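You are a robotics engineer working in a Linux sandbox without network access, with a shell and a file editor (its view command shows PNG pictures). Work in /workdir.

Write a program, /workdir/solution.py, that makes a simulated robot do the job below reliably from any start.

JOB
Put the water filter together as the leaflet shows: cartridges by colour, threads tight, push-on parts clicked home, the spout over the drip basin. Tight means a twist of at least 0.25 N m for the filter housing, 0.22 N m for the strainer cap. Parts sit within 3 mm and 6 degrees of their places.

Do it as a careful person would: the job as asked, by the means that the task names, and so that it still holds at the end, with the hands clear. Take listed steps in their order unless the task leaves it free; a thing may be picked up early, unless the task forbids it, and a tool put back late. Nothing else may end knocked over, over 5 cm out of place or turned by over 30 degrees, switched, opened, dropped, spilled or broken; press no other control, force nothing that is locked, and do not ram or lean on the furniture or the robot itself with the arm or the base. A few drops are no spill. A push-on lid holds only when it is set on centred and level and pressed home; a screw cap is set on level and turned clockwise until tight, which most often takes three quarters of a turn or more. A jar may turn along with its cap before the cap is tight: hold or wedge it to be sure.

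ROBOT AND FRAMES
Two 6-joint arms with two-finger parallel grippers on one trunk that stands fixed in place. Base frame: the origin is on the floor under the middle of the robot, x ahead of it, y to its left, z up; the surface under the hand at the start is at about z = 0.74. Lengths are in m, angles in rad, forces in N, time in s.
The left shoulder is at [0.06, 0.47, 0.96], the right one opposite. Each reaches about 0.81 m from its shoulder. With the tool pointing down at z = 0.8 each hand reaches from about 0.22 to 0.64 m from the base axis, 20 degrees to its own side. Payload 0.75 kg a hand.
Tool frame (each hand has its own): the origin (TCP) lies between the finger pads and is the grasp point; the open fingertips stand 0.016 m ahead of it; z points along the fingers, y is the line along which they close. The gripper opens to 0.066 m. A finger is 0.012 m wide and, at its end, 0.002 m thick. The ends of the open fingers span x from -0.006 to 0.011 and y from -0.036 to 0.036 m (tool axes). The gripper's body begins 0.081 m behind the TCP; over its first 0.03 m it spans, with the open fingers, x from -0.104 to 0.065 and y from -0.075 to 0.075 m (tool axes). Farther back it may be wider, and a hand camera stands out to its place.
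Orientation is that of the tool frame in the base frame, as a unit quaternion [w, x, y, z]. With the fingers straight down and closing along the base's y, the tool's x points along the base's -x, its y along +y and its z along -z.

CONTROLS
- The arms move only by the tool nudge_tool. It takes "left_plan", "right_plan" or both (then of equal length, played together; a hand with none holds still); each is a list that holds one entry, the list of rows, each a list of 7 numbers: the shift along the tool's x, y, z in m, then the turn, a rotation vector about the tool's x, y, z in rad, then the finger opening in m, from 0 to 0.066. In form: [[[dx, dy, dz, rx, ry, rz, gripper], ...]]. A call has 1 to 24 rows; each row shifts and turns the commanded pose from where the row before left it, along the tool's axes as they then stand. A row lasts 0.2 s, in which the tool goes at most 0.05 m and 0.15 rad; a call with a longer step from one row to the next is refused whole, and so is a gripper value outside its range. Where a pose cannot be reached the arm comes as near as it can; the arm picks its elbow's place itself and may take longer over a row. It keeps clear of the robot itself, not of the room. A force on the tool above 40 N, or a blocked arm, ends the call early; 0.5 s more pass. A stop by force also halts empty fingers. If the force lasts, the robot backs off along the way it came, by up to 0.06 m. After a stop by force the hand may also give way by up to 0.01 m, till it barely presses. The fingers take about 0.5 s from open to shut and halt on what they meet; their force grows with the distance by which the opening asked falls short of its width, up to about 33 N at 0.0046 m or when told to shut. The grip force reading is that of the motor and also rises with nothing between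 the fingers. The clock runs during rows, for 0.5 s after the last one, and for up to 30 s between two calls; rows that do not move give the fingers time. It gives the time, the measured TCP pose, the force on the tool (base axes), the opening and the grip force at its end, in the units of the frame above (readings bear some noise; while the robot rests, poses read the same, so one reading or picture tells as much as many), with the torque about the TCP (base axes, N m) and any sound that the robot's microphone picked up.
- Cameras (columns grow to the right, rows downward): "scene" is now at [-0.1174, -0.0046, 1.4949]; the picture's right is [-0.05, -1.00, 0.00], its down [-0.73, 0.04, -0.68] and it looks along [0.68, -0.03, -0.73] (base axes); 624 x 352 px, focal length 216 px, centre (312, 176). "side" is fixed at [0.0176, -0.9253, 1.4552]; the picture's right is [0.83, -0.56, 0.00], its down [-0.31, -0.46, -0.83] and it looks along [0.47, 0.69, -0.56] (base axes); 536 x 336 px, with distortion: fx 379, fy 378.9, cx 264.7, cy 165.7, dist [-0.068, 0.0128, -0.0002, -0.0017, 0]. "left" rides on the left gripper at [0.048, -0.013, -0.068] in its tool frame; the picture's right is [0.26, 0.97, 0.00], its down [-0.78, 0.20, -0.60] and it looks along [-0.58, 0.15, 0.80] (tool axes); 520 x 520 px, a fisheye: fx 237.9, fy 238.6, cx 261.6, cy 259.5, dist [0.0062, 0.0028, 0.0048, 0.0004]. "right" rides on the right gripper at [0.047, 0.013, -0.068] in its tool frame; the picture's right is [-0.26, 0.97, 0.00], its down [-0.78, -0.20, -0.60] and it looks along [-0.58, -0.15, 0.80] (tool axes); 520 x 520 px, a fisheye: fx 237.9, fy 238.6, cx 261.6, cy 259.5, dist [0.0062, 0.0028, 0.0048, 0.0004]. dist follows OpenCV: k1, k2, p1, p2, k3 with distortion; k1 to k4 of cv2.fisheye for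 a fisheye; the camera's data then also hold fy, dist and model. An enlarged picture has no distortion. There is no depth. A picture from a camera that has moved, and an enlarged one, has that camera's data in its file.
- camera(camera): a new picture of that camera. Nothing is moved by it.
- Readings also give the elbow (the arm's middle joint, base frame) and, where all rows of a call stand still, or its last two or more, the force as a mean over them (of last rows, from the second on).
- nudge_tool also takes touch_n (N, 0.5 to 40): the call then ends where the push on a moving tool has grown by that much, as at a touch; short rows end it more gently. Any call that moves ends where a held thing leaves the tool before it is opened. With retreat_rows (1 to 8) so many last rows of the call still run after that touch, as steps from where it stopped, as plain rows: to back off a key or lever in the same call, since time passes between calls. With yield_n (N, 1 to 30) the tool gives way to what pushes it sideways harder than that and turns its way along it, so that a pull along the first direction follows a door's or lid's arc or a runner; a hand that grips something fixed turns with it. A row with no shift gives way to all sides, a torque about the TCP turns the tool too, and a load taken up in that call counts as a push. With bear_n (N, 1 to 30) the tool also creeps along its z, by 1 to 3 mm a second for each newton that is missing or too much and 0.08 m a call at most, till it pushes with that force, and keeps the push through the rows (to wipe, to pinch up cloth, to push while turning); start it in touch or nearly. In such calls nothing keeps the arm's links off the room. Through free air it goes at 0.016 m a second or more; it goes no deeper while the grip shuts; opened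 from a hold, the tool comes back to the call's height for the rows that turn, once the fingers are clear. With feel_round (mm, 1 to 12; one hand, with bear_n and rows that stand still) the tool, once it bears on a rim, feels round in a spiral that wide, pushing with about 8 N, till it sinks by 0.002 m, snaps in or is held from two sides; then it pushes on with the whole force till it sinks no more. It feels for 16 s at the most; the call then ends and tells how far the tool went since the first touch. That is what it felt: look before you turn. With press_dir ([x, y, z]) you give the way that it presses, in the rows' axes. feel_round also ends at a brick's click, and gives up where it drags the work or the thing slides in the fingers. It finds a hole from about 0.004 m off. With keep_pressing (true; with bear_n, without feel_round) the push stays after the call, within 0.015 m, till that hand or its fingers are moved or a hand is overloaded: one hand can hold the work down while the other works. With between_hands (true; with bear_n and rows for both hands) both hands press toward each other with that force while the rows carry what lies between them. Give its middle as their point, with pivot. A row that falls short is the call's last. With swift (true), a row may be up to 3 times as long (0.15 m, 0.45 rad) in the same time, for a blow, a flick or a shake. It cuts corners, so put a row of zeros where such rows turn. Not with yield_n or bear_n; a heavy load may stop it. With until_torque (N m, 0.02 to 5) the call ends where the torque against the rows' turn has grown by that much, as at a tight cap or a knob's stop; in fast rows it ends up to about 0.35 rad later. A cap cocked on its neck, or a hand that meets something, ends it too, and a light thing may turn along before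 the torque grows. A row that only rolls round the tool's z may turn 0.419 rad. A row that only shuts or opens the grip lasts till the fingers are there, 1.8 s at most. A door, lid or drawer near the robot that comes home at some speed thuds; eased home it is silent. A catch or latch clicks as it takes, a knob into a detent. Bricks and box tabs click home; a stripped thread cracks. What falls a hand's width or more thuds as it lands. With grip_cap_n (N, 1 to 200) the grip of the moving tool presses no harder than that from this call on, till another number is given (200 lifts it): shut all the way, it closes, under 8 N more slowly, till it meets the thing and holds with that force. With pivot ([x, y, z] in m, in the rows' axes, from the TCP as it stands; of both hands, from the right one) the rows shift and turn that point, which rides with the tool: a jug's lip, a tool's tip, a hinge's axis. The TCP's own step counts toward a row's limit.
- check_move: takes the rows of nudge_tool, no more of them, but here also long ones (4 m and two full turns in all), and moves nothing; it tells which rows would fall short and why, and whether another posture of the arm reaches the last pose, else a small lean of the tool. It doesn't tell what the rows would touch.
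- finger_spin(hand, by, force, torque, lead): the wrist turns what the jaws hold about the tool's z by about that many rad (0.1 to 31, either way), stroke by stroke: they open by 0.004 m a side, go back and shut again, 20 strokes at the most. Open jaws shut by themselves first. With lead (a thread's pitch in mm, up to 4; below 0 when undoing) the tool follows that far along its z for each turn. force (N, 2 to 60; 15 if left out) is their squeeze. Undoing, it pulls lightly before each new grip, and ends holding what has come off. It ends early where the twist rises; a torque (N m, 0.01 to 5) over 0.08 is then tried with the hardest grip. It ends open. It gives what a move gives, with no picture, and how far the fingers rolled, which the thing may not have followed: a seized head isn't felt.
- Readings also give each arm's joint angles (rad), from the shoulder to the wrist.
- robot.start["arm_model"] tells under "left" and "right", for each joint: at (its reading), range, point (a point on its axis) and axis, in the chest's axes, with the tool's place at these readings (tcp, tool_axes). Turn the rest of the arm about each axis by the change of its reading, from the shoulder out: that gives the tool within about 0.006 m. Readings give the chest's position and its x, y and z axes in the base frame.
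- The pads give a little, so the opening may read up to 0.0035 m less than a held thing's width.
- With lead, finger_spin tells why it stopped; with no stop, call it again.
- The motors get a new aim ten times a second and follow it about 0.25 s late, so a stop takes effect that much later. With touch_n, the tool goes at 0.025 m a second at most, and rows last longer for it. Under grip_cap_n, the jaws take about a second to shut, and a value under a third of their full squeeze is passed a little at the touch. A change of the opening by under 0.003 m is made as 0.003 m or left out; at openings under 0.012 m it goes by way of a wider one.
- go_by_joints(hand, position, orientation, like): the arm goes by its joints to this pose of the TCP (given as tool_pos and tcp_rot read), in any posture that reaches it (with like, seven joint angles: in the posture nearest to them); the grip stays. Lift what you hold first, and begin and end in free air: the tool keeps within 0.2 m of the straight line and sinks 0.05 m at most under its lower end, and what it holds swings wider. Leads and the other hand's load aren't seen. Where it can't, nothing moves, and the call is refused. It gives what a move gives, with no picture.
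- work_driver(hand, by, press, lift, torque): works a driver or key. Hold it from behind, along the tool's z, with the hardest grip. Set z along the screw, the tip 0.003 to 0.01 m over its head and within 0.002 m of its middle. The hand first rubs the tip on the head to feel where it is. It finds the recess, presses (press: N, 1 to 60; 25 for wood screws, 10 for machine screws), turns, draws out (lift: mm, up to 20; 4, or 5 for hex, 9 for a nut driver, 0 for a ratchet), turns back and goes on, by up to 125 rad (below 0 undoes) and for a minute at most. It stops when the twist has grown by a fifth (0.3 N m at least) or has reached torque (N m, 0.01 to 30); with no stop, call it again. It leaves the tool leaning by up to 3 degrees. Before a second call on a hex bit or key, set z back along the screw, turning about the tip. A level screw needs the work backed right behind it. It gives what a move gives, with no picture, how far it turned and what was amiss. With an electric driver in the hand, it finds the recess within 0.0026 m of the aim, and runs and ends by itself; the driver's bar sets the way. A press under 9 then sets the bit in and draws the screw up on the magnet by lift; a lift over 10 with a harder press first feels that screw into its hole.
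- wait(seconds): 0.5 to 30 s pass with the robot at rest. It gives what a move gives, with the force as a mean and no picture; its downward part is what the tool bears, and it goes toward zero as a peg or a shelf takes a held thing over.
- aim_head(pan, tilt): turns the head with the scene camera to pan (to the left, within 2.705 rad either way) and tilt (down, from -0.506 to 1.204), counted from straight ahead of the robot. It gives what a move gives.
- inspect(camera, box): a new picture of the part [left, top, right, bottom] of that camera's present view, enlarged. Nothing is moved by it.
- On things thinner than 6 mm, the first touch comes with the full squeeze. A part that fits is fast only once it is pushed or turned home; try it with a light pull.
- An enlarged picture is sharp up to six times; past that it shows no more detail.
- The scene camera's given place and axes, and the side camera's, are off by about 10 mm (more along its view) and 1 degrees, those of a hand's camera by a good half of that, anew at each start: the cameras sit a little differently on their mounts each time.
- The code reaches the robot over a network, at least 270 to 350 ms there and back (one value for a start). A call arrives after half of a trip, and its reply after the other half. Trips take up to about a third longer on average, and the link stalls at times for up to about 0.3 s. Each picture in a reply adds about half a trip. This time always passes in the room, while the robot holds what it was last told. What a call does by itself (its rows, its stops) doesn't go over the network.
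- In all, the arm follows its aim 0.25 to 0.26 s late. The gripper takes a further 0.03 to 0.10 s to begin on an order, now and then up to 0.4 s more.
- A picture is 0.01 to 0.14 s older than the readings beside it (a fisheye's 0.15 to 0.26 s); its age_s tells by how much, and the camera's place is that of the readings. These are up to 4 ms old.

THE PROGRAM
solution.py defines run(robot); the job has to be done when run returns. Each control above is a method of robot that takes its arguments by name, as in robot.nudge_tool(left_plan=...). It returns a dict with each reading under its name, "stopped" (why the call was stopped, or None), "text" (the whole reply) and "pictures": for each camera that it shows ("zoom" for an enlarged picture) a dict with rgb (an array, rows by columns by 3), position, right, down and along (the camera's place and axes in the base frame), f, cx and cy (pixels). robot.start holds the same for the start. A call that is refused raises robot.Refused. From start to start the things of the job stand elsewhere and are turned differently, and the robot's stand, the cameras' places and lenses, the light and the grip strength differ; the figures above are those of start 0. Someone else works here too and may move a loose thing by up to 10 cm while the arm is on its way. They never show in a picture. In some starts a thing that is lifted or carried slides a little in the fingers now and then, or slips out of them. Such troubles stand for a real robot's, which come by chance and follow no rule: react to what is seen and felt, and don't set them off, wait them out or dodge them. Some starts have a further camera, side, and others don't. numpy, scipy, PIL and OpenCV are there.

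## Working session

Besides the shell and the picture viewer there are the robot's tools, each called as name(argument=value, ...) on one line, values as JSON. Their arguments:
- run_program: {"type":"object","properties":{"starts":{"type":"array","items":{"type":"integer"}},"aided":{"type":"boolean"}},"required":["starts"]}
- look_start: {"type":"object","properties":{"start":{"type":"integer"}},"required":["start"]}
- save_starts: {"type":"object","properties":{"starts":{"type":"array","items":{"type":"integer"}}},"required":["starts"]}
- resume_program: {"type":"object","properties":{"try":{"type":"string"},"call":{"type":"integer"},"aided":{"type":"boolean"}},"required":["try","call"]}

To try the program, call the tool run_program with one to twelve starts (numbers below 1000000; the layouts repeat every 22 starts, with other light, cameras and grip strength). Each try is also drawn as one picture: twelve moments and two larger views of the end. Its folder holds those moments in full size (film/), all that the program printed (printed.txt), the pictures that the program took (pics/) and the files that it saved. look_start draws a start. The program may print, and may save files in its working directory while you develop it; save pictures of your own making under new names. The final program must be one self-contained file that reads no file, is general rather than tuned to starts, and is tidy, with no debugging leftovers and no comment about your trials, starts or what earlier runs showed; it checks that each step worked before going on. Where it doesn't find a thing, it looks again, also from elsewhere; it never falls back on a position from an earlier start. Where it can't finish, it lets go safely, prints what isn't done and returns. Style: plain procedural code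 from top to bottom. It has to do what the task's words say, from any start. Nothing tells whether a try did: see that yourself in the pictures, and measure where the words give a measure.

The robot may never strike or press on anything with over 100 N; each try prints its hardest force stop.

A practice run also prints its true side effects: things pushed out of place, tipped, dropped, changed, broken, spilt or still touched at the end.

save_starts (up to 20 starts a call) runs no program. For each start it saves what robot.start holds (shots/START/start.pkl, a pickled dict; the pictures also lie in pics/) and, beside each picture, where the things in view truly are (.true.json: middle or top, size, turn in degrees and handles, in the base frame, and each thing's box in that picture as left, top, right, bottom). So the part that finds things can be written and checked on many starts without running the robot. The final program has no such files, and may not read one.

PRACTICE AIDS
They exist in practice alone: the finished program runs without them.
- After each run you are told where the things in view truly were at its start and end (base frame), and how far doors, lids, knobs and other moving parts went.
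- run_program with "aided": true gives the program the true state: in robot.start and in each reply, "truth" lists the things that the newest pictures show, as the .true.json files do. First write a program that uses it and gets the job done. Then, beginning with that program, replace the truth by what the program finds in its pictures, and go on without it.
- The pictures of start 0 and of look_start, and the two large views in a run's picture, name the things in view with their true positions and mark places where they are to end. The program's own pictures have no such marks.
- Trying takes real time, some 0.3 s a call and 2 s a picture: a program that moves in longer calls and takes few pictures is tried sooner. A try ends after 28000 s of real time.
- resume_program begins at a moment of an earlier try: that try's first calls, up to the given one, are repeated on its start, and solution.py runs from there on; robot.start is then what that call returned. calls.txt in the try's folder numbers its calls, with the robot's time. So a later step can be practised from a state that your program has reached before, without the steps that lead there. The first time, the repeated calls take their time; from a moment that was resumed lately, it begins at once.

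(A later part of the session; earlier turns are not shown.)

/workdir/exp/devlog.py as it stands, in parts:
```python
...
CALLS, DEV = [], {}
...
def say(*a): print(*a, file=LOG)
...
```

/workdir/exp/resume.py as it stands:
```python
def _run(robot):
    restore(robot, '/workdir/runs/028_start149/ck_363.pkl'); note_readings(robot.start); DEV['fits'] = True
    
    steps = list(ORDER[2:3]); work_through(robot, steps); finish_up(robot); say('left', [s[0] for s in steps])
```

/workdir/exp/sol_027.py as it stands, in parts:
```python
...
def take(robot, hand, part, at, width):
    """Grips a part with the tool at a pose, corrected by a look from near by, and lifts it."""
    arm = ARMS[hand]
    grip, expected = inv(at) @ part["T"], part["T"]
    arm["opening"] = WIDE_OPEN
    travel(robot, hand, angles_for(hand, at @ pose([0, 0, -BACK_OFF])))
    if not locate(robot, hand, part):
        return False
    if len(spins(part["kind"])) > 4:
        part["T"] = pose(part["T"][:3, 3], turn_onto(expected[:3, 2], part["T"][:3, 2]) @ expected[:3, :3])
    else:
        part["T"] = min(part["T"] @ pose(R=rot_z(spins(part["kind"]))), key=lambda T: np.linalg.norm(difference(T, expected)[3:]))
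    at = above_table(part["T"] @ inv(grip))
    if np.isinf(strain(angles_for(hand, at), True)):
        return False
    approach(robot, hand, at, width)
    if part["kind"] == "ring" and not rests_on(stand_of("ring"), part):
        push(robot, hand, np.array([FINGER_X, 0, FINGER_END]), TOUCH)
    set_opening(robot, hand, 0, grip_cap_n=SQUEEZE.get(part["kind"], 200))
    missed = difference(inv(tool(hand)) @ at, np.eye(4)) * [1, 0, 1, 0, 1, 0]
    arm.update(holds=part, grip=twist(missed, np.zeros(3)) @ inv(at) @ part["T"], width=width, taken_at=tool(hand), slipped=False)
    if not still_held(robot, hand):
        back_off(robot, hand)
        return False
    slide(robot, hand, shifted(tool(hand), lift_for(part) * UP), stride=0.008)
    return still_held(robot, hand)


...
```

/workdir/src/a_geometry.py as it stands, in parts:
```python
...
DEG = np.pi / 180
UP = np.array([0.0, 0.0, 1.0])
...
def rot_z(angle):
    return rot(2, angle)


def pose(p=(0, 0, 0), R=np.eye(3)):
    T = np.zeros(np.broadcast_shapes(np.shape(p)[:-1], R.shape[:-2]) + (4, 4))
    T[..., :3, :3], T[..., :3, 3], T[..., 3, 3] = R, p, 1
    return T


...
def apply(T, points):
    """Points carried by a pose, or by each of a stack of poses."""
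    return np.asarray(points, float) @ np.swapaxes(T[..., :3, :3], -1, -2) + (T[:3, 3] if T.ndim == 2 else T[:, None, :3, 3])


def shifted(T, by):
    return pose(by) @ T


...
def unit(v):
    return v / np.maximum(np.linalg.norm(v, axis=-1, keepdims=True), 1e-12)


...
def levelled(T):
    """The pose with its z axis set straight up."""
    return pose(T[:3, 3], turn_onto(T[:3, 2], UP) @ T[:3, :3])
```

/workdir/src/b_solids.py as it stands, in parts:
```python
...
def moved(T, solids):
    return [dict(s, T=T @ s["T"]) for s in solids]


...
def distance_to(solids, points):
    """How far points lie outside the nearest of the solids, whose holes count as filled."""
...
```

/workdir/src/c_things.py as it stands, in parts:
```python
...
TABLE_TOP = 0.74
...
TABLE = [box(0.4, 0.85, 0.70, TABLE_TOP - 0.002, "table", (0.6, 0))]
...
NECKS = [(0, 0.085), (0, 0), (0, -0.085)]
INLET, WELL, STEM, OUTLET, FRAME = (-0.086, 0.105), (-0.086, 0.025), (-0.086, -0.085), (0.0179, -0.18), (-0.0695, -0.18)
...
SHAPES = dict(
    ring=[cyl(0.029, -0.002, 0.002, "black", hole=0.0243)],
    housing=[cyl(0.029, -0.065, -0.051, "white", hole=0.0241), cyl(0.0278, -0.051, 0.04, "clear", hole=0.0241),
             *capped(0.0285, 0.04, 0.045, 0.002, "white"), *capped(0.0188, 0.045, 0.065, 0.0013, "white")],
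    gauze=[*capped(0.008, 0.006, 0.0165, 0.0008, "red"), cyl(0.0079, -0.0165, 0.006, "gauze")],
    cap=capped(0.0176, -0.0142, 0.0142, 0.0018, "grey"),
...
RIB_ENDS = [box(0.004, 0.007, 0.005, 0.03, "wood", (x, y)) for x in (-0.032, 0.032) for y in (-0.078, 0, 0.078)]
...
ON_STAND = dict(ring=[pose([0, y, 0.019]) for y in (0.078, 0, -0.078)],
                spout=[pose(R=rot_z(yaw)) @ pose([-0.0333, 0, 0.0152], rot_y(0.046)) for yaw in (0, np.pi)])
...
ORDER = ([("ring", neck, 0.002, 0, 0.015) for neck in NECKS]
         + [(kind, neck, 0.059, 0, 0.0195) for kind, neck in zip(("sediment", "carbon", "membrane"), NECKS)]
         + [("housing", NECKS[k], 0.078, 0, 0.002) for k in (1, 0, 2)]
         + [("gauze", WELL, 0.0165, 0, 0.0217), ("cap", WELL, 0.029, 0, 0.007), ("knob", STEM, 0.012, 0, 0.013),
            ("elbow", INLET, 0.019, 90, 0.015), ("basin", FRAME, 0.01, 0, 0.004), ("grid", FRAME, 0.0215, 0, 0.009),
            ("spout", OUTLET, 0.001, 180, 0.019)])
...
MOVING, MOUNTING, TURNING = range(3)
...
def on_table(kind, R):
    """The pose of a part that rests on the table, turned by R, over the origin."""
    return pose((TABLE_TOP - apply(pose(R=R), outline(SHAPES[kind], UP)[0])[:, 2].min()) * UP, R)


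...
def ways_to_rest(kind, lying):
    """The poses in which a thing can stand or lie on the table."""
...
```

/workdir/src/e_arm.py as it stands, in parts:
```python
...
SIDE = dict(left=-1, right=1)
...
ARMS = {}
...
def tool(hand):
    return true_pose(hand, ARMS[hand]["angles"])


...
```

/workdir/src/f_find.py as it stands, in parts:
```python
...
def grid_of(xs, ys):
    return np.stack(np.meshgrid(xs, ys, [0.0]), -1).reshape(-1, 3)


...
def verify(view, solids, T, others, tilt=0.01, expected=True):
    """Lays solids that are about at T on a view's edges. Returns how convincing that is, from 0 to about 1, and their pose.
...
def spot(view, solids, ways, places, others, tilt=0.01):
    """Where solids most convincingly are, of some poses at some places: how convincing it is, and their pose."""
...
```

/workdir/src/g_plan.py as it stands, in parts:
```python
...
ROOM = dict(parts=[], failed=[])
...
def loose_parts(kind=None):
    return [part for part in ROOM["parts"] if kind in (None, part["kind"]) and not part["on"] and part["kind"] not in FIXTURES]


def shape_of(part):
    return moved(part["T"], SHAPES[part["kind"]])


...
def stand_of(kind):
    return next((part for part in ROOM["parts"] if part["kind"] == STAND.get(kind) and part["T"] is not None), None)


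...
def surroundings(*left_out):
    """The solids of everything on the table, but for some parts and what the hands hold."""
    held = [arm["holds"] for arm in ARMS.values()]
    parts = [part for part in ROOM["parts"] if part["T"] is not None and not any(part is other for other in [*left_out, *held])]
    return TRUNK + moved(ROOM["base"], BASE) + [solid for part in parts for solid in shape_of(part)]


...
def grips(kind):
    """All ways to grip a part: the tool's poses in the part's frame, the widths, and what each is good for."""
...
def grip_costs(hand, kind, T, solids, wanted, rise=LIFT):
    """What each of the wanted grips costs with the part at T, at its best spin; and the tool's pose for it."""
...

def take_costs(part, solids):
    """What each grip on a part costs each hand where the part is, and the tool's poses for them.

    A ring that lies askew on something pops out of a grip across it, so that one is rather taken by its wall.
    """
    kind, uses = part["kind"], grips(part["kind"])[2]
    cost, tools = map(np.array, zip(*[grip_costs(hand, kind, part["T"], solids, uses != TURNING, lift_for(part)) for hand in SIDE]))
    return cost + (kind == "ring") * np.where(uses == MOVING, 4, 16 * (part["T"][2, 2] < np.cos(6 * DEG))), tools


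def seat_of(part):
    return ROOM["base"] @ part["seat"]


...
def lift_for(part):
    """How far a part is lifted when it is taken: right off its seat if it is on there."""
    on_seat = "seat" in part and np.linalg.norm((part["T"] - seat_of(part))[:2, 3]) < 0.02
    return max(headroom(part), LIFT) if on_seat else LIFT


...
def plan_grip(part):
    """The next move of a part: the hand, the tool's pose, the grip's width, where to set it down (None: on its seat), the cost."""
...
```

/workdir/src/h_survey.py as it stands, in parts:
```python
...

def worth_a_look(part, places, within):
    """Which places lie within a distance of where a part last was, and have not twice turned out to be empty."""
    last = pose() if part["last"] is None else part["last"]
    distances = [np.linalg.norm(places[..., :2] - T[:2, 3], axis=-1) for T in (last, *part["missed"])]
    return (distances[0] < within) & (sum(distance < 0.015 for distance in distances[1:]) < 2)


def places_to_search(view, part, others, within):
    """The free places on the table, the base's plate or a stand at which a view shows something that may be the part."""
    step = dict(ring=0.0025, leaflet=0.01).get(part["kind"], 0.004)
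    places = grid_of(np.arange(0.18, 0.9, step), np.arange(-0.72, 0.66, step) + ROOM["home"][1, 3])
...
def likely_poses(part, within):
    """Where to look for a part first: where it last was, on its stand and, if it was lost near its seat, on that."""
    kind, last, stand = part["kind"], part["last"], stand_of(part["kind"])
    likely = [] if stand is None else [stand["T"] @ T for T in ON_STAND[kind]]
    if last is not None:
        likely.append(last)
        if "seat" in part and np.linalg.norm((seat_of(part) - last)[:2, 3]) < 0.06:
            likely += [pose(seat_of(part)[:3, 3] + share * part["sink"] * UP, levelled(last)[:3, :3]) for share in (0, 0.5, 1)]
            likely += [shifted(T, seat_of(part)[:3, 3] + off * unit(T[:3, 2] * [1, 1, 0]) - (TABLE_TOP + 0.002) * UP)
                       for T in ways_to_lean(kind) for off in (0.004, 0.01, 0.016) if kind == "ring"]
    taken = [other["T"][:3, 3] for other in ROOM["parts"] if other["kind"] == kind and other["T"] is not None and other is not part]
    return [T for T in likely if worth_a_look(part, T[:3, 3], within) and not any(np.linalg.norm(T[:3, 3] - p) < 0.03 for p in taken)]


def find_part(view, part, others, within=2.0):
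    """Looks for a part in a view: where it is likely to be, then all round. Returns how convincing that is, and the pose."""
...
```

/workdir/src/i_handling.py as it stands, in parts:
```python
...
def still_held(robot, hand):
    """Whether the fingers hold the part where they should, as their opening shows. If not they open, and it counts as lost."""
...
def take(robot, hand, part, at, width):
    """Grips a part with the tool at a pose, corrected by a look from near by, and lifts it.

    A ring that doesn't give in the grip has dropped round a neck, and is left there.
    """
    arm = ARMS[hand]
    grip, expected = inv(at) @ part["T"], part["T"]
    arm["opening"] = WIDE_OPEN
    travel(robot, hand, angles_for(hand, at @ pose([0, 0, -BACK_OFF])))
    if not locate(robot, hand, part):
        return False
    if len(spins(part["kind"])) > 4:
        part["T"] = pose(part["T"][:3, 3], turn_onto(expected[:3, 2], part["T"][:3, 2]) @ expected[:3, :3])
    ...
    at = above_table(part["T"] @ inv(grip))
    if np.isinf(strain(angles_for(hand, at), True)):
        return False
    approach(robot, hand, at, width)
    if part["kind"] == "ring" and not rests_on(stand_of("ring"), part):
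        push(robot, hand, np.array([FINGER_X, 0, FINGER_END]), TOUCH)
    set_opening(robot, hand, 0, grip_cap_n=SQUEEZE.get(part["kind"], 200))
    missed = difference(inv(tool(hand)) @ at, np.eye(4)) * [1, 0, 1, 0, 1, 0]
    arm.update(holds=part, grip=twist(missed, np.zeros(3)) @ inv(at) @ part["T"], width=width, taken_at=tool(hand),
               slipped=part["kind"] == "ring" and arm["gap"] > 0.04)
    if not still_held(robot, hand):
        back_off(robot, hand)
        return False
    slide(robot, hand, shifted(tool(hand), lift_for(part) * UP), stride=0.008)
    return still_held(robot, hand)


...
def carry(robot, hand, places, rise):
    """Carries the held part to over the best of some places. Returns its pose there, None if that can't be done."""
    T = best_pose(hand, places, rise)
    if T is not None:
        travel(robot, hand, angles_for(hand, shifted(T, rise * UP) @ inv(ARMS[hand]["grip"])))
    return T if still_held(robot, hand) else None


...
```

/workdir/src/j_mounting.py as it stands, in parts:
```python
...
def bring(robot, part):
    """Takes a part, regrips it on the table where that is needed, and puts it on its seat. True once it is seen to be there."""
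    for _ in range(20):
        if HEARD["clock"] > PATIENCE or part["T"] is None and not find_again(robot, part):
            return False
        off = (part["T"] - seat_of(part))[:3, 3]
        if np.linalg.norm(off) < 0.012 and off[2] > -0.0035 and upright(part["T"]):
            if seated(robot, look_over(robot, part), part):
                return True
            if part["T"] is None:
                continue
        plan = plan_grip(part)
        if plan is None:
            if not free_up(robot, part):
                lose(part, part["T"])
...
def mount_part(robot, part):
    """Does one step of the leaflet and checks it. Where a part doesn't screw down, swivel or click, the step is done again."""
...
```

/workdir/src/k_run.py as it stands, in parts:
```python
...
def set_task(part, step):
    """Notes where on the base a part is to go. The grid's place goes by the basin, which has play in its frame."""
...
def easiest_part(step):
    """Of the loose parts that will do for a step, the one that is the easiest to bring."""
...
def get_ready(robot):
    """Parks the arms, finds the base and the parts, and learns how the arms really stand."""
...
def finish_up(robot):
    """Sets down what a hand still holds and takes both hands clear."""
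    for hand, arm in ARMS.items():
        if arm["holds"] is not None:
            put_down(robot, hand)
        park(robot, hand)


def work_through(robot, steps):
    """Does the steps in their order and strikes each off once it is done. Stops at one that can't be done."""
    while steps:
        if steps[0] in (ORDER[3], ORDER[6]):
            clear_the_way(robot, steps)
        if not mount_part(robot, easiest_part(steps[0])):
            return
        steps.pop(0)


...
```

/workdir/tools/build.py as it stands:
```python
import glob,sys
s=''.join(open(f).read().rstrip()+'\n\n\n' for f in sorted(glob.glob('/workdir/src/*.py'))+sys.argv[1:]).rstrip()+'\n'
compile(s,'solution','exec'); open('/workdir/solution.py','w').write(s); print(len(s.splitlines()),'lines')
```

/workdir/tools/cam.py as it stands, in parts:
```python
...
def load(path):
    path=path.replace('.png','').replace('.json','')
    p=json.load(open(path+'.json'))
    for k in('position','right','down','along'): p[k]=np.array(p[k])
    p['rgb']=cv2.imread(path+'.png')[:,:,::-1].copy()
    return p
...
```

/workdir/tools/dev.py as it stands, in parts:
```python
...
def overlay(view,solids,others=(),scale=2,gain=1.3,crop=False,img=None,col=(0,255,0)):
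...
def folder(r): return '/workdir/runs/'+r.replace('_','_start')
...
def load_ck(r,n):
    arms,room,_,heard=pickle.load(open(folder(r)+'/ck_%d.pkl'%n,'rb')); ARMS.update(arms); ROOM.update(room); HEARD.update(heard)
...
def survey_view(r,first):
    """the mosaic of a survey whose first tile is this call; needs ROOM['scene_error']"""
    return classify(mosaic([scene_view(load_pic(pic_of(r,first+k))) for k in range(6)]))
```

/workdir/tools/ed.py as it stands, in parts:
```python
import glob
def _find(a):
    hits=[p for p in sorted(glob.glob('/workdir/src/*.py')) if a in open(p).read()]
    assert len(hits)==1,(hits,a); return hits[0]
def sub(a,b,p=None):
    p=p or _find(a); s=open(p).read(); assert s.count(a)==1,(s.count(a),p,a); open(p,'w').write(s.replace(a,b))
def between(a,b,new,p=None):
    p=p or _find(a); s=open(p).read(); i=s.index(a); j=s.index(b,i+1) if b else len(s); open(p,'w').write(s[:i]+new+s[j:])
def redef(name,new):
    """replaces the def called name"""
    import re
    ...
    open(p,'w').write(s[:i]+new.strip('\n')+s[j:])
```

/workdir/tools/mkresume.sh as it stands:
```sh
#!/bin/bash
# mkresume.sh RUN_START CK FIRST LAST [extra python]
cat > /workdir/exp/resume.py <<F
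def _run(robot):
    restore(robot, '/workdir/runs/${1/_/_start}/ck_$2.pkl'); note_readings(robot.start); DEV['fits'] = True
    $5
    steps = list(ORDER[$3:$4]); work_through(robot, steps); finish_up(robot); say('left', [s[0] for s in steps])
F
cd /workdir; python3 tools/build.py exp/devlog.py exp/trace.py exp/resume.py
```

```bash
cd /workdir && echo == 222; grep -v "still_held\|push" runs/036_start222/log.txt | sed -n '5,48p' | cut -c1-150; echo == 228;  grep -v "still_held\|push" runs/036_start228/log.txt | sed -n '1,32p' | cut -c1-170
```

```text
== 222
[51 139s] get_ready True =====
[51 139s] plan_grip ring (483 -515 758) right w58 37/43 via None c4.9
[51 139s] plan_grip ring (473 -437 759) right w58 37/-148 via None c5.6
[51 139s] plan_grip ring (464 -360 759) right w58 37/141 via None c5.4
[51 139s] plan_grip ring (483 -515 758) right w58 37/43 via None c4.9
[59 163s] take True gap 27.5 true 485 -516 799 t1 y-85
   [61] nudge_tool stopped=stopped in row 6 (right hand): the held thing left the tool; the commanded pose is now the  
[71 182s] survey 4s ring(633 -139 742)
[71 182s] find_again ring (633 -139 742)
[71 182s] plan_grip ring (633 -139 742) right w4 23/9 via (330 -120 742) c17.8
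[93 239s] put_down (329 -119 742)
[93 239s] plan_grip ring (329 -119 742) left w58 29/5 via None c3.5
[109 278s] take True gap 27.2 true 333 -121 779 t180 y176
   [110] nudge_tool stopped=stopped in row 14 (left hand): the held thing left the tool; the commanded pose is now the  
[121 294s] survey 6s ring(474 -54 775)
[121 294s] find_again ring (474 -54 775)
[121 294s] plan_grip ring (474 -54 775) left w58 29/1 via None c3.8
[135 331s] take False gap 65.9 true 474 -54 776 t180 y-163
[144 340s] survey 4s ring(473 -55 775)
[144 340s] find_again ring (473 -55 775)
[144 340s] plan_grip ring (473 -55 775) right w58 37/35 via None c5.7
[158 376s] take False gap 65.9 true 476 -54 776 t180 y-162
[167 385s] survey 5s ring(476 -55 775)
[167 385s] find_again ring (476 -55 775)
[167 385s] plan_grip ring (476 -55 775) right w58 37/-34 via None c6.4
[181 421s] take False gap 65.4 true 476 -54 776 t180 y-162
[190 429s] survey 4s ring(474 -55 776)
[190 429s] find_again ring (474 -55 776)
[190 429s] plan_grip ring (474 -55 776) left w58 29/-29 via None c6.2
[204 467s] take False gap 65.9 
[213 476s] survey 4s ring(472 -57 776)
[213 476s] find_again ring (472 -57 776)
[213 476s] plan_grip ring (472 -57 776) right w58 38/75 via None c6.7
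[227 513s] take False gap 65.4 
[236 522s] survey 4s ring(472 -54 776)
[236 522s] find_again ring (472 -54 776)
[236 522s] plan_grip ring (472 -54 776) left w58 29/21 via None c8.0 6s
[250 563s] take False gap 65.6 
[259 572s] survey 4s ring(471 -54 776)
[259 572s] find_again ring (471 -54 776)
[259 572s] plan_grip ring (471 -54 776) left w58 29/22 via None c9.3 6s
[273 616s] take False gap 65.9 
[282 627s] survey 4s ring(467 -56 776)
[282 627s] find_again ring (467 -56 776)
== 228
[7 12s] find_base True (551 22 774) -0.3
[13 12s] survey 47s 
[30 80s] learn_arm left True n8 off (-0.6 0.2 0.2 1.5 -0.1 1.2) stand (-6.8 -6.8 -0.0)
[49 125s] learn_arm right True n8 off (-0.5 -0.2 -0.2 2.6 -2.7 1.7) stand (-18.6 -12.0 -1.2)
[51 136s] get_ready True =====
[51 136s] plan_grip ring (365 -459 756) right w58 7/-50 via (330 30 742) c8.8 7s
[51 136s] plan_grip ring (429 -317 758) right w58 7/-11 via (330 30 742) c8.7 7s
[51 136s] plan_grip ring (397 -388 757) right w58 7/-3 via (330 30 742) c8.7 7s
[51 136s] plan_grip ring (397 -388 757) right w58 7/-3 via (330 30 742) c8.7 7s
[61 183s] take True gap 27.3 true 405 -379 800 t1 y-114
[72 203s] put_down (332 29 742)
[72 203s] plan_grip ring (332 29 742) left w58 14/8 via None c1.9
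[85 235s] take True gap 27.3 true 341 37 783 t0 y-61
DROPPING 6 mm towards 117
[102 257s] survey 5s ring(552 106 776)
[102 257s] find_again ring (552 106 776)
[105 270s] seated True (0.4 -1.0 -0.1) t0.0 turn 130 true 559 114 776 t0 y-38 bias (-1.5 0.5 0.6)
[105 270s] mount_part ring True =====
[105 270s] plan_grip ring (367 -461 758) right w58 37/134 via None c6.4
[105 270s] plan_grip ring (432 -319 758) right w58 37/-66 via None c5.8
[105 270s] plan_grip ring (432 -319 758) right w58 37/-66 via None c5.8
[116 301s] take True gap 27.5 true 439 -311 800 t1 y-114
[121 312s] line_up NONE
DROPPING 8 mm towards 45
[131 324s] survey 5s ring(373 -466 746)
[131 324s] find_again ring (373 -466 746)
[131 324s] plan_grip ring (373 -466 746) right w58 44/139 via None c9.5
[134 344s] locate False (373 -466 746) -> None
[134 344s] take False gap 66.0 true 374 -452 759 t0 y-114
[143 354s] survey 4s ring(373 -466 746)
[143 354s] find_again ring (373 -466 746)
[143 354s] plan_grip ring (373 -466 746) right w58 45/-51 via None c10.8
```

```bash
cd /workdir && ls runs/036_start228/ck* | tr '\n' ' '; cat > tools/hungtest2.py <<'EOF'
exec(open('/workdir/tools/dev.py').read())
import re
for s in (235, 220, 225, 228, 231, 236, 238):
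    r = '036_%d' % s
    L = open(folder(r) + '/log.txt').read().split('\n')
    cks = sorted(int(re.findall(r'ck_(\d+)', f)[0]) for f in glob.glob(folder(r) + '/ck_*.pkl'))
    k = 0
    for i, l in enumerate(L):
        if l.startswith('DROPPING'):
            n = int(re.findall(r'\[(\d+) ', next(x for x in L[i:] if 'survey' in x))[0])
            load_ck(r, max(c for c in cks if c < n))
            view = survey_view(r, n - 5)
            rings = [p for p in ROOM['parts'] if p['kind'] == 'ring' and not p['on']]
            part = dict(kind='ring', T=None, on=False, level=False, missed=[], seat=pose([*NECKS[k], 0.002]), sink=0.015)
            part['last'] = shifted(on_table('ring', np.eye(3)), seat_of(part)[:3, 3] * [1, 1, 0])
            others = TABLE + surroundings()
            res = [verify(view, SHAPES['ring'], T, others, 0.1) for T in likely_poses(part, 2.0)]
            sc, T = max(res, key=lambda o: o[0])
            lev = verify(view, SHAPES['ring'], seat_of(part), others, 0.1)[0]
            sp = spot(view, SHAPES['ring'], ways_to_rest('ring', False), places_to_search(view, part, others, 2.0), others, 0.1)
            print(r, 'neck', k + 1, 'level %.2f' % lev, 'best %.2f' % sc, np.round((T - seat_of(part))[:3, 3] * 1e3), 't%d' % (np.arccos(T[2, 2]) / DEG), 'spot %.2f' % sp[0], None if sp[1] is None else np.round(sp[1][:3, 3] * 1e3))
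            if s == 228 and k == 1:
                im = overlay(view, moved(sp[1], SHAPES['ring']), [], 1) if sp[1] is not None else None
                for p in ROOM['parts']:
                    if p['kind'] in ('ring', 'board'): im = overlay(view, shape_of(p), [], 1, img=im, col=(255, 0, 0))
                cv2.imwrite('view/a.png', im[250:, 600:, ::-1])
            k += 1
            if k == 3: break
EOF
python3 tools/hungtest2.py; python3 - <<'EOF'
import pickle
C=pickle.load(open('/workdir/runs/036_start222/calls.pkl','rb'))
for c in C[128:136]+C[152:158]:
    r=c['reply']; print(c['n'],c['name'],c['kw'].get('grip_cap_n'),r.get('left_finger_gap'),r.get('right_finger_gap'),str(r.get('stopped'))[:50])
EOF
```

```text
runs/036_start228/ck_105.pkl runs/036_start228/ck_232.pkl runs/036_start228/ck_388.pkl runs/036_start228/ck_51.pkl 036_235 neck 1 level 1.00 best 1.00 [ 1.  1. -0.] t0 spot 1.04 [560. 109. 775.]
036_235 neck 2 level 1.03 best 1.03 [2. 0. 0.] t0 spot 0.00 None
036_235 neck 3 level 1.06 best 1.07 [ 1.  1. -1.] t0 spot 1.05 [558. -61. 775.]
036_220 neck 1 level 0.93 best 0.93 [ 0. -0. -1.] t0 spot 0.92 [560.  82. 775.]
036_220 neck 2 level 1.03 best 1.01 [ 0.  0. -1.] t1 spot 0.59 [ 377. -413.  746.]
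036_220 neck 3 level 0.97 best 0.98 [ 0.  1. -1.] t0 spot 0.94 [561. -87. 776.]
036_225 neck 1 level 0.58 best 0.82 [-4.  1.  8.] t21 spot 0.72 [566. 159. 778.]
036_225 neck 2 level 0.67 best 0.64 [ 2. -1.  1.] t3 spot 1.05 [ 494. -309.  745.]
036_225 neck 3 level 0.86 best 0.86 [ 1. -0. -1.] t0 spot 0.90 [563. -12. 775.]
036_228 neck 1 level 0.82 best 0.82 [ 1. -1. -1.] t0 spot 0.82 [553. 106. 775.]
036_228 neck 2 level 0.87 best 0.86 [ 1.  0. -0.] t1 spot 0.79 [ 372. -466.  746.]
036_231 neck 1 level 0.89 best 0.88 [ 1. -1. -1.] t1 spot 0.90 [562. 119. 774.]
036_231 neck 2 level 0.96 best 0.95 [ 0. -0. -1.] t1 spot 0.58 [ 378. -170.  745.]
036_231 neck 3 level 0.90 best 0.90 [ 1. -0. -1.] t0 spot 0.89 [563. -51. 775.]
036_236 neck 1 level 0.94 best 0.94 [ 1.  1. -1.] t0 spot 0.95 [558.  13. 775.]
036_236 neck 2 level 0.97 best 0.95 [ 1. -1. -0.] t1 spot 1.03 [ 487. -465.  748.]
036_236 neck 3 level 0.93 best 0.93 [ 0.  1. -1.] t0 spot 0.93 [ 561. -157.  775.]
036_238 neck 1 level 0.98 best 0.98 [ 1. -0. -0.] t0 spot 0.98 [545. 131. 775.]
036_238 neck 2 level 0.92 best 0.92 [ 0.  1. -0.] t0 spot 1.07 [ 469. -344.  747.]
036_238 neck 3 level 0.97 best 0.97 [ 1.  0. -0.] t0 spot 0.94 [546. -39. 775.]
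129 nudge_tool None 0.0658 0.0221 None
130 nudge_tool None 0.0658 0.0221 None
131 nudge_tool None 0.0656 0.0221 None
132 nudge_tool None 0.0658 0.0221 None
133 nudge_tool 8 0.0563 0.0221 None
134 nudge_tool 200 0.0659 0.0221 None
135 nudge_tool None 0.0659 0.0221 None
136 nudge_tool None 0.0659 0.0221 None
153 nudge_tool None 0.0659 0.0659 None
154 nudge_tool None 0.0659 0.0658 None
155 nudge_tool None 0.0659 0.0659 None
156 nudge_tool 8 0.0659 0.057 None
157 nudge_tool 200 0.0659 0.0659 None
158 nudge_tool None 0.0659 0.0659 None
```

View /workdir/view/a.png

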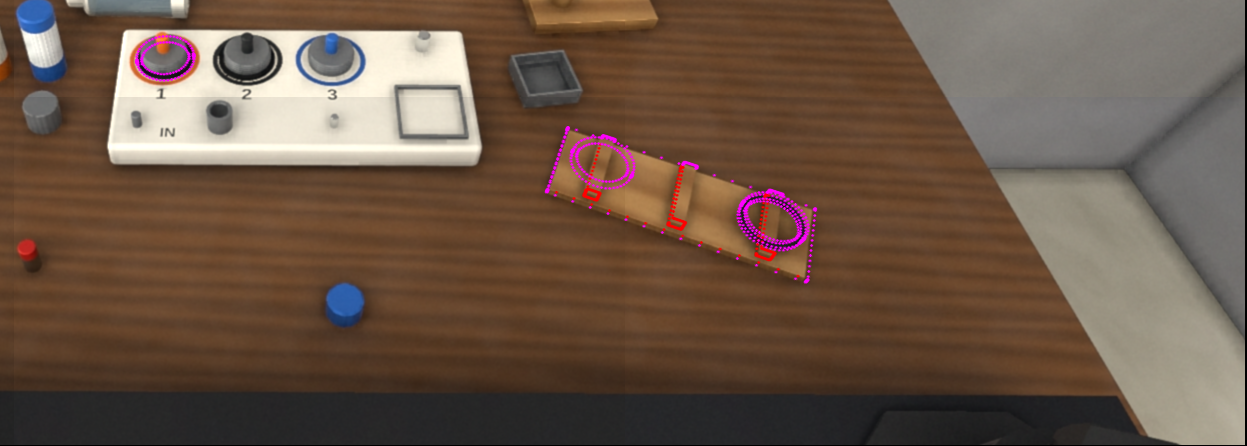

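```bash
cd /workdir && python3 - <<'EOF'
exec(open('tools/ed.py').read())
sub('''    """Grips a part with the tool at a pose, corrected by a look from near by, and lifts it.

    A ring that doesn't give in the grip has dropped round a neck, and is left there.
    """''', '''    """Grips a part with the tool at a pose, corrected by a look from near by, and lifts it."""''')
sub('''width=width, taken_at=tool(hand),
               slipped=part["kind"] == "ring" and arm["gap"] > 0.04)''', '''width=width, taken_at=tool(hand), slipped=False)''')
redef('worth_a_look', '''
def worth_a_look(part, places, within):
    """Which places lie within a distance of where a part last was, hold no other part like it and have not twice turned out empty."""
    def distance(T):
        return np.linalg.norm(places[..., :2] - T[:2, 3], axis=-1)

    twins = [other["T"] for other in ROOM["parts"] if other["kind"] == part["kind"] and other["T"] is not None and other is not part]
    return ((distance(pose() if part["last"] is None else part["last"]) < within) & (sum(distance(T) < 0.03 for T in twins) == 0)
            & (sum(distance(T) < 0.015 for T in part["missed"]) < 2))
''')
sub('''    taken = [other["T"][:3, 3] for other in ROOM["parts"] if other["kind"] == kind and other["T"] is not None and other is not part]
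    return [T for T in likely if worth_a_look(part, T[:3, 3], within) and not any(np.linalg.norm(T[:3, 3] - p) < 0.03 for p in taken)]''',
'''    return [T for T in likely if worth_a_look(part, T[:3, 3], within)]''')
EOF
mkdir -p /tmp/old && tar xzf src_034.tgz -C /tmp/old && diff -r /tmp/old/src src; python3 tools/hungtest2.py | grep "neck 2"; ls runs/036_start235/ck*; sed -n '112,116p' runs/036_start222/calls.txt
cat > /tmp/mk235.sh <<'EOF'
bash tools/mkresume.sh 036_235 51 0 3 "ring = min(loose_parts('ring'), key=lambda p: p['T'][1, 3]); ring.update(T=None, last=shifted(on_table('ring', np.eye(3)), (ROOM['base'] @ pose([0, 0.085, 0]))[:3, 3] * [1, 1, 0]), level=False); set_task(ring, ORDER[0]); robot.n = 97; say('hung', mount_part(robot, ring)); return finish_up(robot)"
EOF
bash /tmp/mk235.sh
```

```text
diff -r /tmp/old/src/c_things.py src/c_things.py
171a172,178
> 
> 
> @functools.cache
> def ways_to_lean(kind):
>     """The poses in which a flat part can rest with one side raised on something."""
>     return [on_table(kind, rot_z(azimuth) @ rot_y(21 * DEG) @ rot_z(-azimuth) @ T[:3, :3])
>             for azimuth in np.arange(0, 360, 30) * DEG for T in ways_to_rest(kind, False)[::2] if kind in ("ring", "basin", "grid")]
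diff -r /tmp/old/src/h_survey.py src/h_survey.py
125,128c125,131
<     """Which places lie within a distance of where a part last was, and have not twice turned out to be empty."""
<     last = pose() if part["last"] is None else part["last"]
<     distances = [np.linalg.norm(places[..., :2] - T[:2, 3], axis=-1) for T in (last, *part["missed"])]
<     return (distances[0] < within) & (sum(distance < 0.015 for distance in distances[1:]) < 2)
---
>     """Which places lie within a distance of where a part last was, hold no other part like it and have not twice turned out empty."""
>     def distance(T):
>         return np.linalg.norm(places[..., :2] - T[:2, 3], axis=-1)
> 
>     twins = [other["T"] for other in ROOM["parts"] if other["kind"] == part["kind"] and other["T"] is not None and other is not part]
>     return ((distance(pose() if part["last"] is None else part["last"]) < within) & (sum(distance(T) < 0.03 for T in twins) == 0)
>             & (sum(distance(T) < 0.015 for T in part["missed"]) < 2))
157,158c160,162
<     taken = [other["T"][:3, 3] for other in ROOM["parts"] if other["kind"] == kind and other["T"] is not None and other is not part]
<     return [T for T in likely if worth_a_look(part, T[:3, 3], within) and not any(np.linalg.norm(T[:3, 3] - p) < 0.03 for p in taken)]
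---
>             likely += [shifted(T, seat_of(part)[:3, 3] + off * unit(T[:3, 2] * [1, 1, 0]) - (TABLE_TOP + 0.002) * UP)
>                        for T in ways_to_lean(kind) for off in (0.004, 0.01, 0.016) if kind == "ring"]
>     return [T for T in likely if worth_a_look(part, T[:3, 3], within)]
174a179,180
>     if not part["level"] and max(score for score, _ in found) < CONVINCING:
>         found.append(spot(view, solids, ways_to_lean(kind), places_to_search(view, part, others, min(within, 0.2)), others, tilt))
036_235 neck 2 level 1.03 best 1.03 [2. 0. 0.] t0 spot 0.00 None
036_220 neck 2 level 1.03 best 1.01 [ 0.  0. -1.] t1 spot 0.00 None
036_225 neck 2 level 0.67 best 0.64 [ 2. -1.  1.] t3 spot 0.00 None
036_228 neck 2 level 0.87 best 0.86 [ 1.  0. -0.] t1 spot 0.00 None
036_231 neck 2 level 0.96 best 0.95 [ 0. -0. -1.] t1 spot 0.00 None
036_236 neck 2 level 0.97 best 0.95 [ 1. -1. -0.] t1 spot 0.00 None
036_238 neck 2 level 0.92 best 0.92 [ 0.  1. -0.] t0 spot 0.00 None
runs/036_start235/ck_109.pkl
runs/036_start235/ck_138.pkl
runs/036_start235/ck_172.pkl
runs/036_start235/ck_51.pkl
112 286.0 s nudge_tool
113 292.1 s nudge_tool
114 293.6 s nudge_tool
115 294.7 s go_by_joints
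116 295.1 s inspect
2593 lines
```

resume_program(try="runs/035_start235", call=97, aided=true)

```text
start 235: the program ran to its end; ended at 334 s after 34 calls; force stops 0; side effects: none; picture: runs/037_start235/film.png
truly, at the start (base frame, m): seal ring middle [0.487, -0.3, 0.759], turned -92.0 degrees; sediment cartridge middle [0.583, 0.228, 0.784], turned 94.0 degrees; seal ring middle [0.485, -0.378, 0.759], turned -92.0 degrees; carbon cartridge middle [0.454, 0.296, 0.784], turned 167.0 degrees; seal ring middle [0.482, -0.456, 0.759], turned -92.0 degrees; membrane cartridge middle [0.374, 0.208, 0.784], turned -105.0 degrees; gauze strainer middle [0.705, 0.298, 0.756], turned 84.0 degrees; drip basin middle [0.582, -0.31, 0.75], turned -94.0 degrees; drip grid middle [0.367, -0.461, 0.75], turned 42.0 degrees; filter housing middle [0.665, 0.147, 0.769], turned 86.0 degrees; filter housing middle [0.519, 0.482, 0.769], turned 171.0 degrees; filter housing middle [0.812, 0.384, 0.769], turned -176.0 degrees; strainer cap middle [0.586, 0.402, 0.754], turned 48.0 degrees; inlet elbow middle [0.414, 0.42, 0.75], turned 161.0 degrees; tap knob middle [0.66, -0.419, 0.751], turned -115.0 degrees; swan-neck spout middle [0.667, -0.314, 0.835], turned 2.0 degrees
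truly, at the end (base frame, m): seal ring middle [0.487, -0.3, 0.759], turned -92.0 degrees; sediment cartridge middle [0.583, 0.228, 0.784], turned 94.0 degrees; seal ring middle [0.485, -0.378, 0.759], turned -92.0 degrees; carbon cartridge middle [0.454, 0.296, 0.784], turned 167.0 degrees; seal ring middle [0.558, 0.115, 0.776], turned -38.0 degrees; membrane cartridge middle [0.374, 0.208, 0.784], turned -105.0 degrees; gauze strainer middle [0.705, 0.298, 0.756], turned 84.0 degrees; drip basin middle [0.582, -0.31, 0.75], turned -94.0 degrees; drip grid middle [0.367, -0.461, 0.75], turned 42.0 degrees; filter housing middle [0.665, 0.147, 0.769], turned 86.0 degrees; filter housing middle [0.519, 0.482, 0.769], turned 171.0 degrees; filter housing middle [0.812, 0.384, 0.769], turned -176.0 degrees; strainer cap middle [0.586, 0.402, 0.754], turned 48.0 degrees; inlet elbow middle [0.414, 0.42, 0.75], turned 161.0 degrees; tap knob middle [0.66, -0.419, 0.751], turned -115.0 degrees; swan-neck spout middle [0.667, -0.314, 0.835], turned 2.0 degrees
```

```bash
cd /workdir && cut -c1-150 runs/037_start235/log.txt; bash tools/mkresume.sh 036_222 51 0 3 "ring = min(loose_parts('ring'), key=lambda p: p['T'][1, 3]); ring.update(T=None, last=shifted(on_table('ring', np.eye(3)), np.array([0.49, -0.04, 0])), level=False); set_task(ring, ORDER[0]); robot.n = 115; say('well', mount_part(robot, ring)); return finish_up(robot)"
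```

```text
[103 0s] survey 4s ring(564 102 784)t21
[103 0s] find_again ring (564 102 784)t21
[103 0s] plan_grip ring (564 102 784)t21 left w58 18/24 via None c19.2
[113 296s] push 4 F (6 -6 9) moved (-0.5 0.3 -3.1)
   [115] nudge_tool stopped=stopped in row 7 (left hand): the held thing left the tool; the commanded pose is now the   
[116 302s] slide HELD BACK (1.0 -1.3 1.1)
[117 304s] still_held LOST
[117 304s] take False gap 65.7 true 558 115 776 t0 y-38
[126 312s] survey 5s ring(558 108 775)
[126 312s] find_again ring (558 108 775)
[129 326s] seated True (-0.4 -0.4 -0.4) t0.0 turn 3 true 558 115 776 t0 y-38
[129 326s] mount_part ring True =====
hung True
end [131] 334s cpu 15
2593 lines
```

resume_program(try="runs/036_start222", call=115, aided=true)

```text
start 222: the program ran to its end; ended at 1315 s after 481 calls; force stops 0; side effects: none; picture: runs/038_start222/film.png
truly, at the start (base frame, m): seal ring middle [0.466, -0.36, 0.759], turned -83.0 degrees; sediment cartridge middle [0.461, 0.169, 0.784], turned -165.0 degrees; seal ring middle [0.475, -0.438, 0.759], turned -83.0 degrees; carbon cartridge middle [0.615, 0.352, 0.784], turned -97.0 degrees; seal ring middle [0.484, -0.515, 0.759], turned -83.0 degrees; membrane cartridge middle [0.625, 0.15, 0.784], turned -110.0 degrees; gauze strainer middle [0.471, 0.23, 0.756], turned -125.0 degrees; drip basin middle [0.601, -0.4, 0.75], turned -106.0 degrees; drip grid middle [0.48, -0.678, 0.75], turned 153.0 degrees; filter housing middle [0.751, 0.396, 0.769], turned 178.0 degrees; filter housing middle [0.299, 0.174, 0.769], turned -35.0 degrees; filter housing middle [0.727, 0.275, 0.769], turned -53.0 degrees; strainer cap middle [0.39, 0.044, 0.754], turned 128.0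 degrees; tap knob middle [0.32, -0.372, 0.751], turned 108.0 degrees; swan-neck spout middle [0.698, -0.408, 0.835], turned -2.0 degrees; water filter base middle [0.525, -0.117, 0.774], turned -90.0 degrees
truly, at the end (base frame, m): seal ring middle [0.466, -0.36, 0.759], turned -83.0 degrees; sediment cartridge middle [0.461, 0.169, 0.784], turned -165.0 degrees; seal ring middle [0.475, -0.438, 0.759], turned -83.0 degrees; carbon cartridge middle [0.615, 0.352, 0.784], turned -97.0 degrees; seal ring middle [0.474, -0.032, 0.776], turned -115.0 degrees; membrane cartridge middle [0.625, 0.15, 0.784], turned -110.0 degrees; gauze strainer middle [0.471, 0.23, 0.756], turned -125.0 degrees; drip basin middle [0.601, -0.4, 0.75], turned -106.0 degrees; drip grid middle [0.48, -0.678, 0.75], turned 153.0 degrees; filter housing middle [0.751, 0.396, 0.769], turned 178.0 degrees; filter housing middle [0.299, 0.174, 0.769], turned -35.0 degrees; filter housing middle [0.727, 0.275, 0.769], turned -53.0 degrees; strainer cap middle [0.39, 0.044, 0.754], turned 128.0 degrees; tap knob middle [0.32, -0.372, 0.751], turned 108.0 degrees; swan-neck spout middle [0.698, -0.408, 0.835], turned -2.0 degrees; simmer ring middle [0.31, 0.78, 0.756], turned -90.0 degrees
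```

```bash
cd /workdir; head -22 runs/038_start222/log.txt | cut -c1-150; python3 - <<'EOF'
import pickle
C=pickle.load(open('/workdir/runs/038_start222/calls.pkl','rb'))
for c in C[8:24]:
    r=c['reply']; print(c['n'],c['name'],c['kw'].get('grip_cap_n'),r.get('left_finger_gap'),r.get('left_tool_pos'),r.get('left_grasp_force'),str(r.get('stopped'))[:50])
EOF
```

```text
[121 0s] survey 4s ring(474 -54 775)
[121 0s] find_again ring (474 -54 775)
[121 0s] plan_grip ring (474 -54 775) left w58 29/1 via None c3.8
[132 325s] push 4 F (4 -5 8) moved (0.0 0.0 -0.3)
   [134] nudge_tool stopped=stopped in row 7 (left hand): the held thing left the tool; the commanded pose is now the   
[135 331s] slide HELD BACK (1.3 -1.5 -1.2)
[136 332s] still_held LOST
[136 332s] take False gap 65.9 true 474 -54 776 t180 y-162
[145 341s] survey 5s ring(473 -55 775)
[145 341s] find_again ring (473 -55 775)
[145 341s] plan_grip ring (473 -55 775) right w58 37/35 via None c5.8
[156 372s] push 4 F (-2 -2 10) moved (0.1 -0.3 -0.2)
   [158] nudge_tool stopped=stopped in row 7 (right hand): the held thing left the tool; the commanded pose is now the  
[159 378s] slide HELD BACK (-0.3 0.4 -2.0)
[160 380s] still_held LOST
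[160 380s] take False gap 65.9 true 478 -54 776 t180 y-163
[169 388s] survey 5s ring(476 -55 775)
[169 388s] find_again ring (476 -55 775)
[169 388s] plan_grip ring (476 -55 775) right w58 37/-34 via None c6.1
[180 419s] push 4 F (-1 -0 7) moved (0.1 0.2 -0.1)
   [182] nudge_tool stopped=stopped in row 7 (right hand): the held thing left the tool; the commanded pose is now the  
[183 425s] slide HELD BACK (0.5 -1.4 -1.5)
124 camera None None None None None
125 inspect None None None None None
126 nudge_tool None 0.0658 [0.4621, -0.0452, 0.8275] 0.1 None
127 nudge_tool None 0.0658 [0.4723, -0.06, 0.7978] 0.1 None
128 nudge_tool None 0.0658 [0.4728, -0.0605, 0.7976] 0.0 None
129 nudge_tool None 0.0658 [0.473, -0.0609, 0.7978] 0.7 None
130 nudge_tool None 0.0658 [0.4733, -0.0616, 0.798] 0.1 None
131 nudge_tool None 0.0656 [0.4733, -0.0616, 0.7977] 0.1 None
132 nudge_tool None 0.0658 [0.4737, -0.0609, 0.7987] 0.2 None
133 nudge_tool 8 0.0563 [0.4737, -0.0617, 0.7991] 7.1 None
134 nudge_tool None 0.0384 [0.4747, -0.0627, 0.8379] 0.0 stopped in row 7 (left hand): the held thing left 
135 go_by_joints None 0.0214 [0.4748, -0.063, 0.838] 0.0 None
136 nudge_tool 200 0.0659 [0.4748, -0.062, 0.8369] 0.0 None
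137 nudge_tool None 0.0659 [0.3724, 0.5967, 1.0838] 0.0 None
138 nudge_tool None 0.0659 [0.2712, 0.6189, 1.0988] 0.0 None
139 go_by_joints None 0.0659 [0.2702, 0.6184, 1.0974] 0.0 None
```

```bash
cd /workdir && python3 - <<'EOF'
exec(open('tools/ed.py').read())
redef('take_costs', '''
def take_costs(part, solids):
    """What each grip on a part costs each hand where the part is, and the tool's poses for them.

    A ring that lies askew on something or round it pops out of a grip across it, so that one is rather taken by its wall.
    """
    kind, uses = part["kind"], grips(part["kind"])[2]
    cost, tools = map(np.array, zip(*[grip_costs(hand, kind, part["T"], solids, uses != TURNING, lift_for(part)) for hand in SIDE]))
    if kind == "ring":
        askew, round_post = part["T"][2, 2] < np.cos(6 * DEG), distance_to(solids, part["T"][None, :3, 3] + 0.018 * UP)[0] < 0.014
        cost += np.where(uses == MOVING, 4, 30 if round_post else 16 * askew)
    return cost, tools
''')
redef('likely_poses', '''
def seats_near(part, T, within):
    """The part's seat if it lies within a distance of T; for a ring, any neck that does."""
    seats = [pose([*neck, part["seat"][2, 3]]) for neck in NECKS] if part["kind"] == "ring" else [part["seat"]]
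    return [seat for seat in seats if np.linalg.norm((ROOM["base"] @ seat - T)[:2, 3]) < within]


def likely_poses(part, within):
    """Where to look for a part first: where it last was, on its stand and, if it was lost near a seat, on that or hanging on it."""
    kind, last, stand = part["kind"], part["last"], stand_of(part["kind"])
    likely = [] if stand is None else [stand["T"] @ T for T in ON_STAND[kind]]
    if last is not None:
        likely.append(last)
        for seat in seats_near(part, last, 0.1 if kind == "ring" else 0.06) if "seat" in part else ():
            place = (ROOM["base"] @ seat)[:3, 3]
            likely += [pose(place + share * part["sink"] * UP, levelled(last)[:3, :3]) for share in (0, 0.5, 1)]
            likely += [shifted(T, place + off * unit(T[:3, 2] * [1, 1, 0]) - (TABLE_TOP + 0.002) * UP)
                       for T in ways_to_lean(kind) for off in (0.005, 0.013) if kind == "ring"]
    return [T for T in likely if worth_a_look(part, T[:3, 3], within)]
''')
sub('''    """Takes a part, regrips it on the table where that is needed, and puts it on its seat. True once it is seen to be there."""''',
'''    """Takes a part, regrips it on the table where that is needed, and puts it on its seat. True once it is seen to be there.

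    A ring that has dropped on another neck stays there, since the rings are all alike.
    """''')
sub('''        off = (part["T"] - seat_of(part))[:3, 3]
        if np.linalg.norm(off) < 0.012''', '''        part["seat"] = (seats_near(part, part["T"], 0.018) + [part["seat"]])[0]
        off = (part["T"] - seat_of(part))[:3, 3]
        if np.linalg.norm(off) < 0.012''')
sub('''        if not mount_part(robot, easiest_part(steps[0])):
            return
        steps.pop(0)''', '''        part = easiest_part(steps[0])
        if not mount_part(robot, part):
            return
        steps.remove(min(steps, key=lambda step: (step[0] != part["kind"], np.linalg.norm(part["seat"][:2, 3] - step[1]))))''')
EOF
cat > tools/hungtest3.py <<'EOF'
exec(open('/workdir/tools/dev.py').read())
import re
# scores on EMPTY necks (false positives), scene view; and the plan for a ring round posts
for s in (235, 220, 225, 228, 231, 236, 238):
    r = '036_%d' % s
    load_ck(r, min(int(re.findall(r'ck_(\d+)', f)[0]) for f in glob.glob(folder(r) + '/ck_*.pkl')))
    view = survey_view(r, 8); out = []
    for k in range(3):
        part = dict(kind='ring', T=None, on=False, level=False, missed=[], seat=pose([*NECKS[k], 0.002]), sink=0.015)
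        part['last'] = shifted(on_table('ring', np.eye(3)), seat_of(part)[:3, 3] * [1, 1, 0])
        others = TABLE + surroundings()
        out.append('%.2f/%.2f' % (max(verify(view, SHAPES['ring'], T, others, 0.1)[0] for T in likely_poses(part, 0.03)), find_part(view, part, others)[0]))
    print(r, out)
load_ck('036_222', 51)
part = min(loose_parts('ring'), key=lambda p: p['T'][1, 3]); part.update(seat=pose([*NECKS[0], 0.002]), sink=0.015)
for name, post, room in (('well', WELL, 0.0115), ('inlet', INLET, 0.019), ('stem', STEM, 0.019), ('outlet', OUTLET, 0.017)):
    out = []
    for d, a in [(0, 0)] + [(f * room, a) for f in (0.5, 1) for a in (0, 90, 180, 270)]:
        part['T'] = ROOM['base'] @ pose(np.array([*post, 0.002]) + d * rot_z(a * DEG)[:, 0])
        p = plan_grip(part); out.append('-' if p is None else 'w%d:%.0f' % (p[2] * 1e3, p[4]))
    print(name, out)
for T in [stand_of('ring')['T'] @ T for T in ON_STAND['ring']] + [ROOM['base'] @ pose([-0.05, -0.03, 0.002])]:
    print('%.4f' % distance_to(surroundings(*loose_parts('ring')) + moved(stand_of('ring')['T'], RIB_ENDS), T[None, :3, 3] + 0.018 * UP)[0], end=' ')
EOF
time python3 tools/hungtest3.py
```

```text
036_235 ['0.00/0.02', '0.02/0.02', '0.00/0.02']
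036_220 ['0.00/0.01', '0.01/0.01', '0.00/0.01']
036_225 ['0.00/0.01', '0.01/0.01', '0.00/0.01']
036_228 ['0.00/0.01', '0.01/0.01', '0.00/0.01']
036_231 ['0.00/0.01', '0.01/0.01', '0.00/0.01']
036_236 ['0.00/0.01', '0.01/0.01', '0.00/0.01']
036_238 ['0.00/0.04', '0.02/0.05', '0.00/0.02']
well ['w58:33', 'w58:34', 'w4:25', 'w4:25', 'w4:26', 'w4:17', 'w4:17', 'w4:16', 'w4:16']
inlet ['w4:17', 'w4:16', 'w4:15', 'w4:15', 'w4:16', 'w58:4', 'w58:3', 'w58:3', 'w58:4']
stem ['w4:16', 'w4:15', 'w4:15', 'w4:15', 'w4:15', 'w58:5', 'w58:5', 'w58:5', 'w58:5']
outlet ['w4:25', 'w4:16', 'w4:15', 'w4:15', 'w4:15', 'w4:15', 'w4:15', 'w4:15', 'w4:15']
0.0200 0.0200 0.0200 0.0200 
real	4m47.806s
user	4m42.765s
sys	0m0.652s
```

```bash
cd /workdir && python3 - <<'EOF'
exec(open('tools/ed.py').read())
sub('''        askew, round_post = part["T"][2, 2] < np.cos(6 * DEG), distance_to(solids, part["T"][None, :3, 3] + 0.018 * UP)[0] < 0.014
        cost += np.where(uses == MOVING, 4, 30 if round_post else 16 * askew)''',
'''        inside = apply(part["T"], grid_of(*[np.linspace(-0.016, 0.016, 5)] * 2) + 0.009 * UP)
        askew, round_post = part["T"][2, 2] < np.cos(6 * DEG), distance_to(solids, inside).min() < 0.002
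        cost += np.where(uses == MOVING, 4, 16 if askew else 30 * round_post)''')
EOF
cat > exp/hung.py <<'EOF'
_put_on = put_on
RNG = np.random.default_rng(int(time.time() * 1e3) % 100000)
def put_on(robot, hand, seen):
    arm = ARMS[hand]; part = arm['holds']
    if part.get('hung'): return _put_on(robot, hand, seen)
    part['hung'] = True; k = DEV['drops'] = DEV.get('drops', -1) + 1
    target = [NECKS[1], WELL, (STEM, WELL, (-0.04, -0.045), (-0.11, -0.04))[RNG.integers(4)]][k]
    a, d = RNG.uniform(0, 2 * np.pi), RNG.uniform(0.002, 0.009)
    T = carry(robot, hand, [(shifted(ROOM['base'] @ pose([*target, 0.002]), d * rot_z(a)[:, 0]), 0)], 0.045)
    say('DROPPING', target, T is not None, '%.0f mm towards %.0f' % (d * 1e3, a / DEG))
    arm['slipped'] = True; still_held(robot, hand)
    return False
def _run(robot):
    get_ready(robot)
    steps = list(ORDER[:3]); work_through(robot, steps); finish_up(robot); say('left', [s[0] for s in steps])
PATIENCE = 1000
EOF
python3 tools/build.py exp/devlog.py exp/trace.py exp/hung.py
```

```text
2621 lines
```

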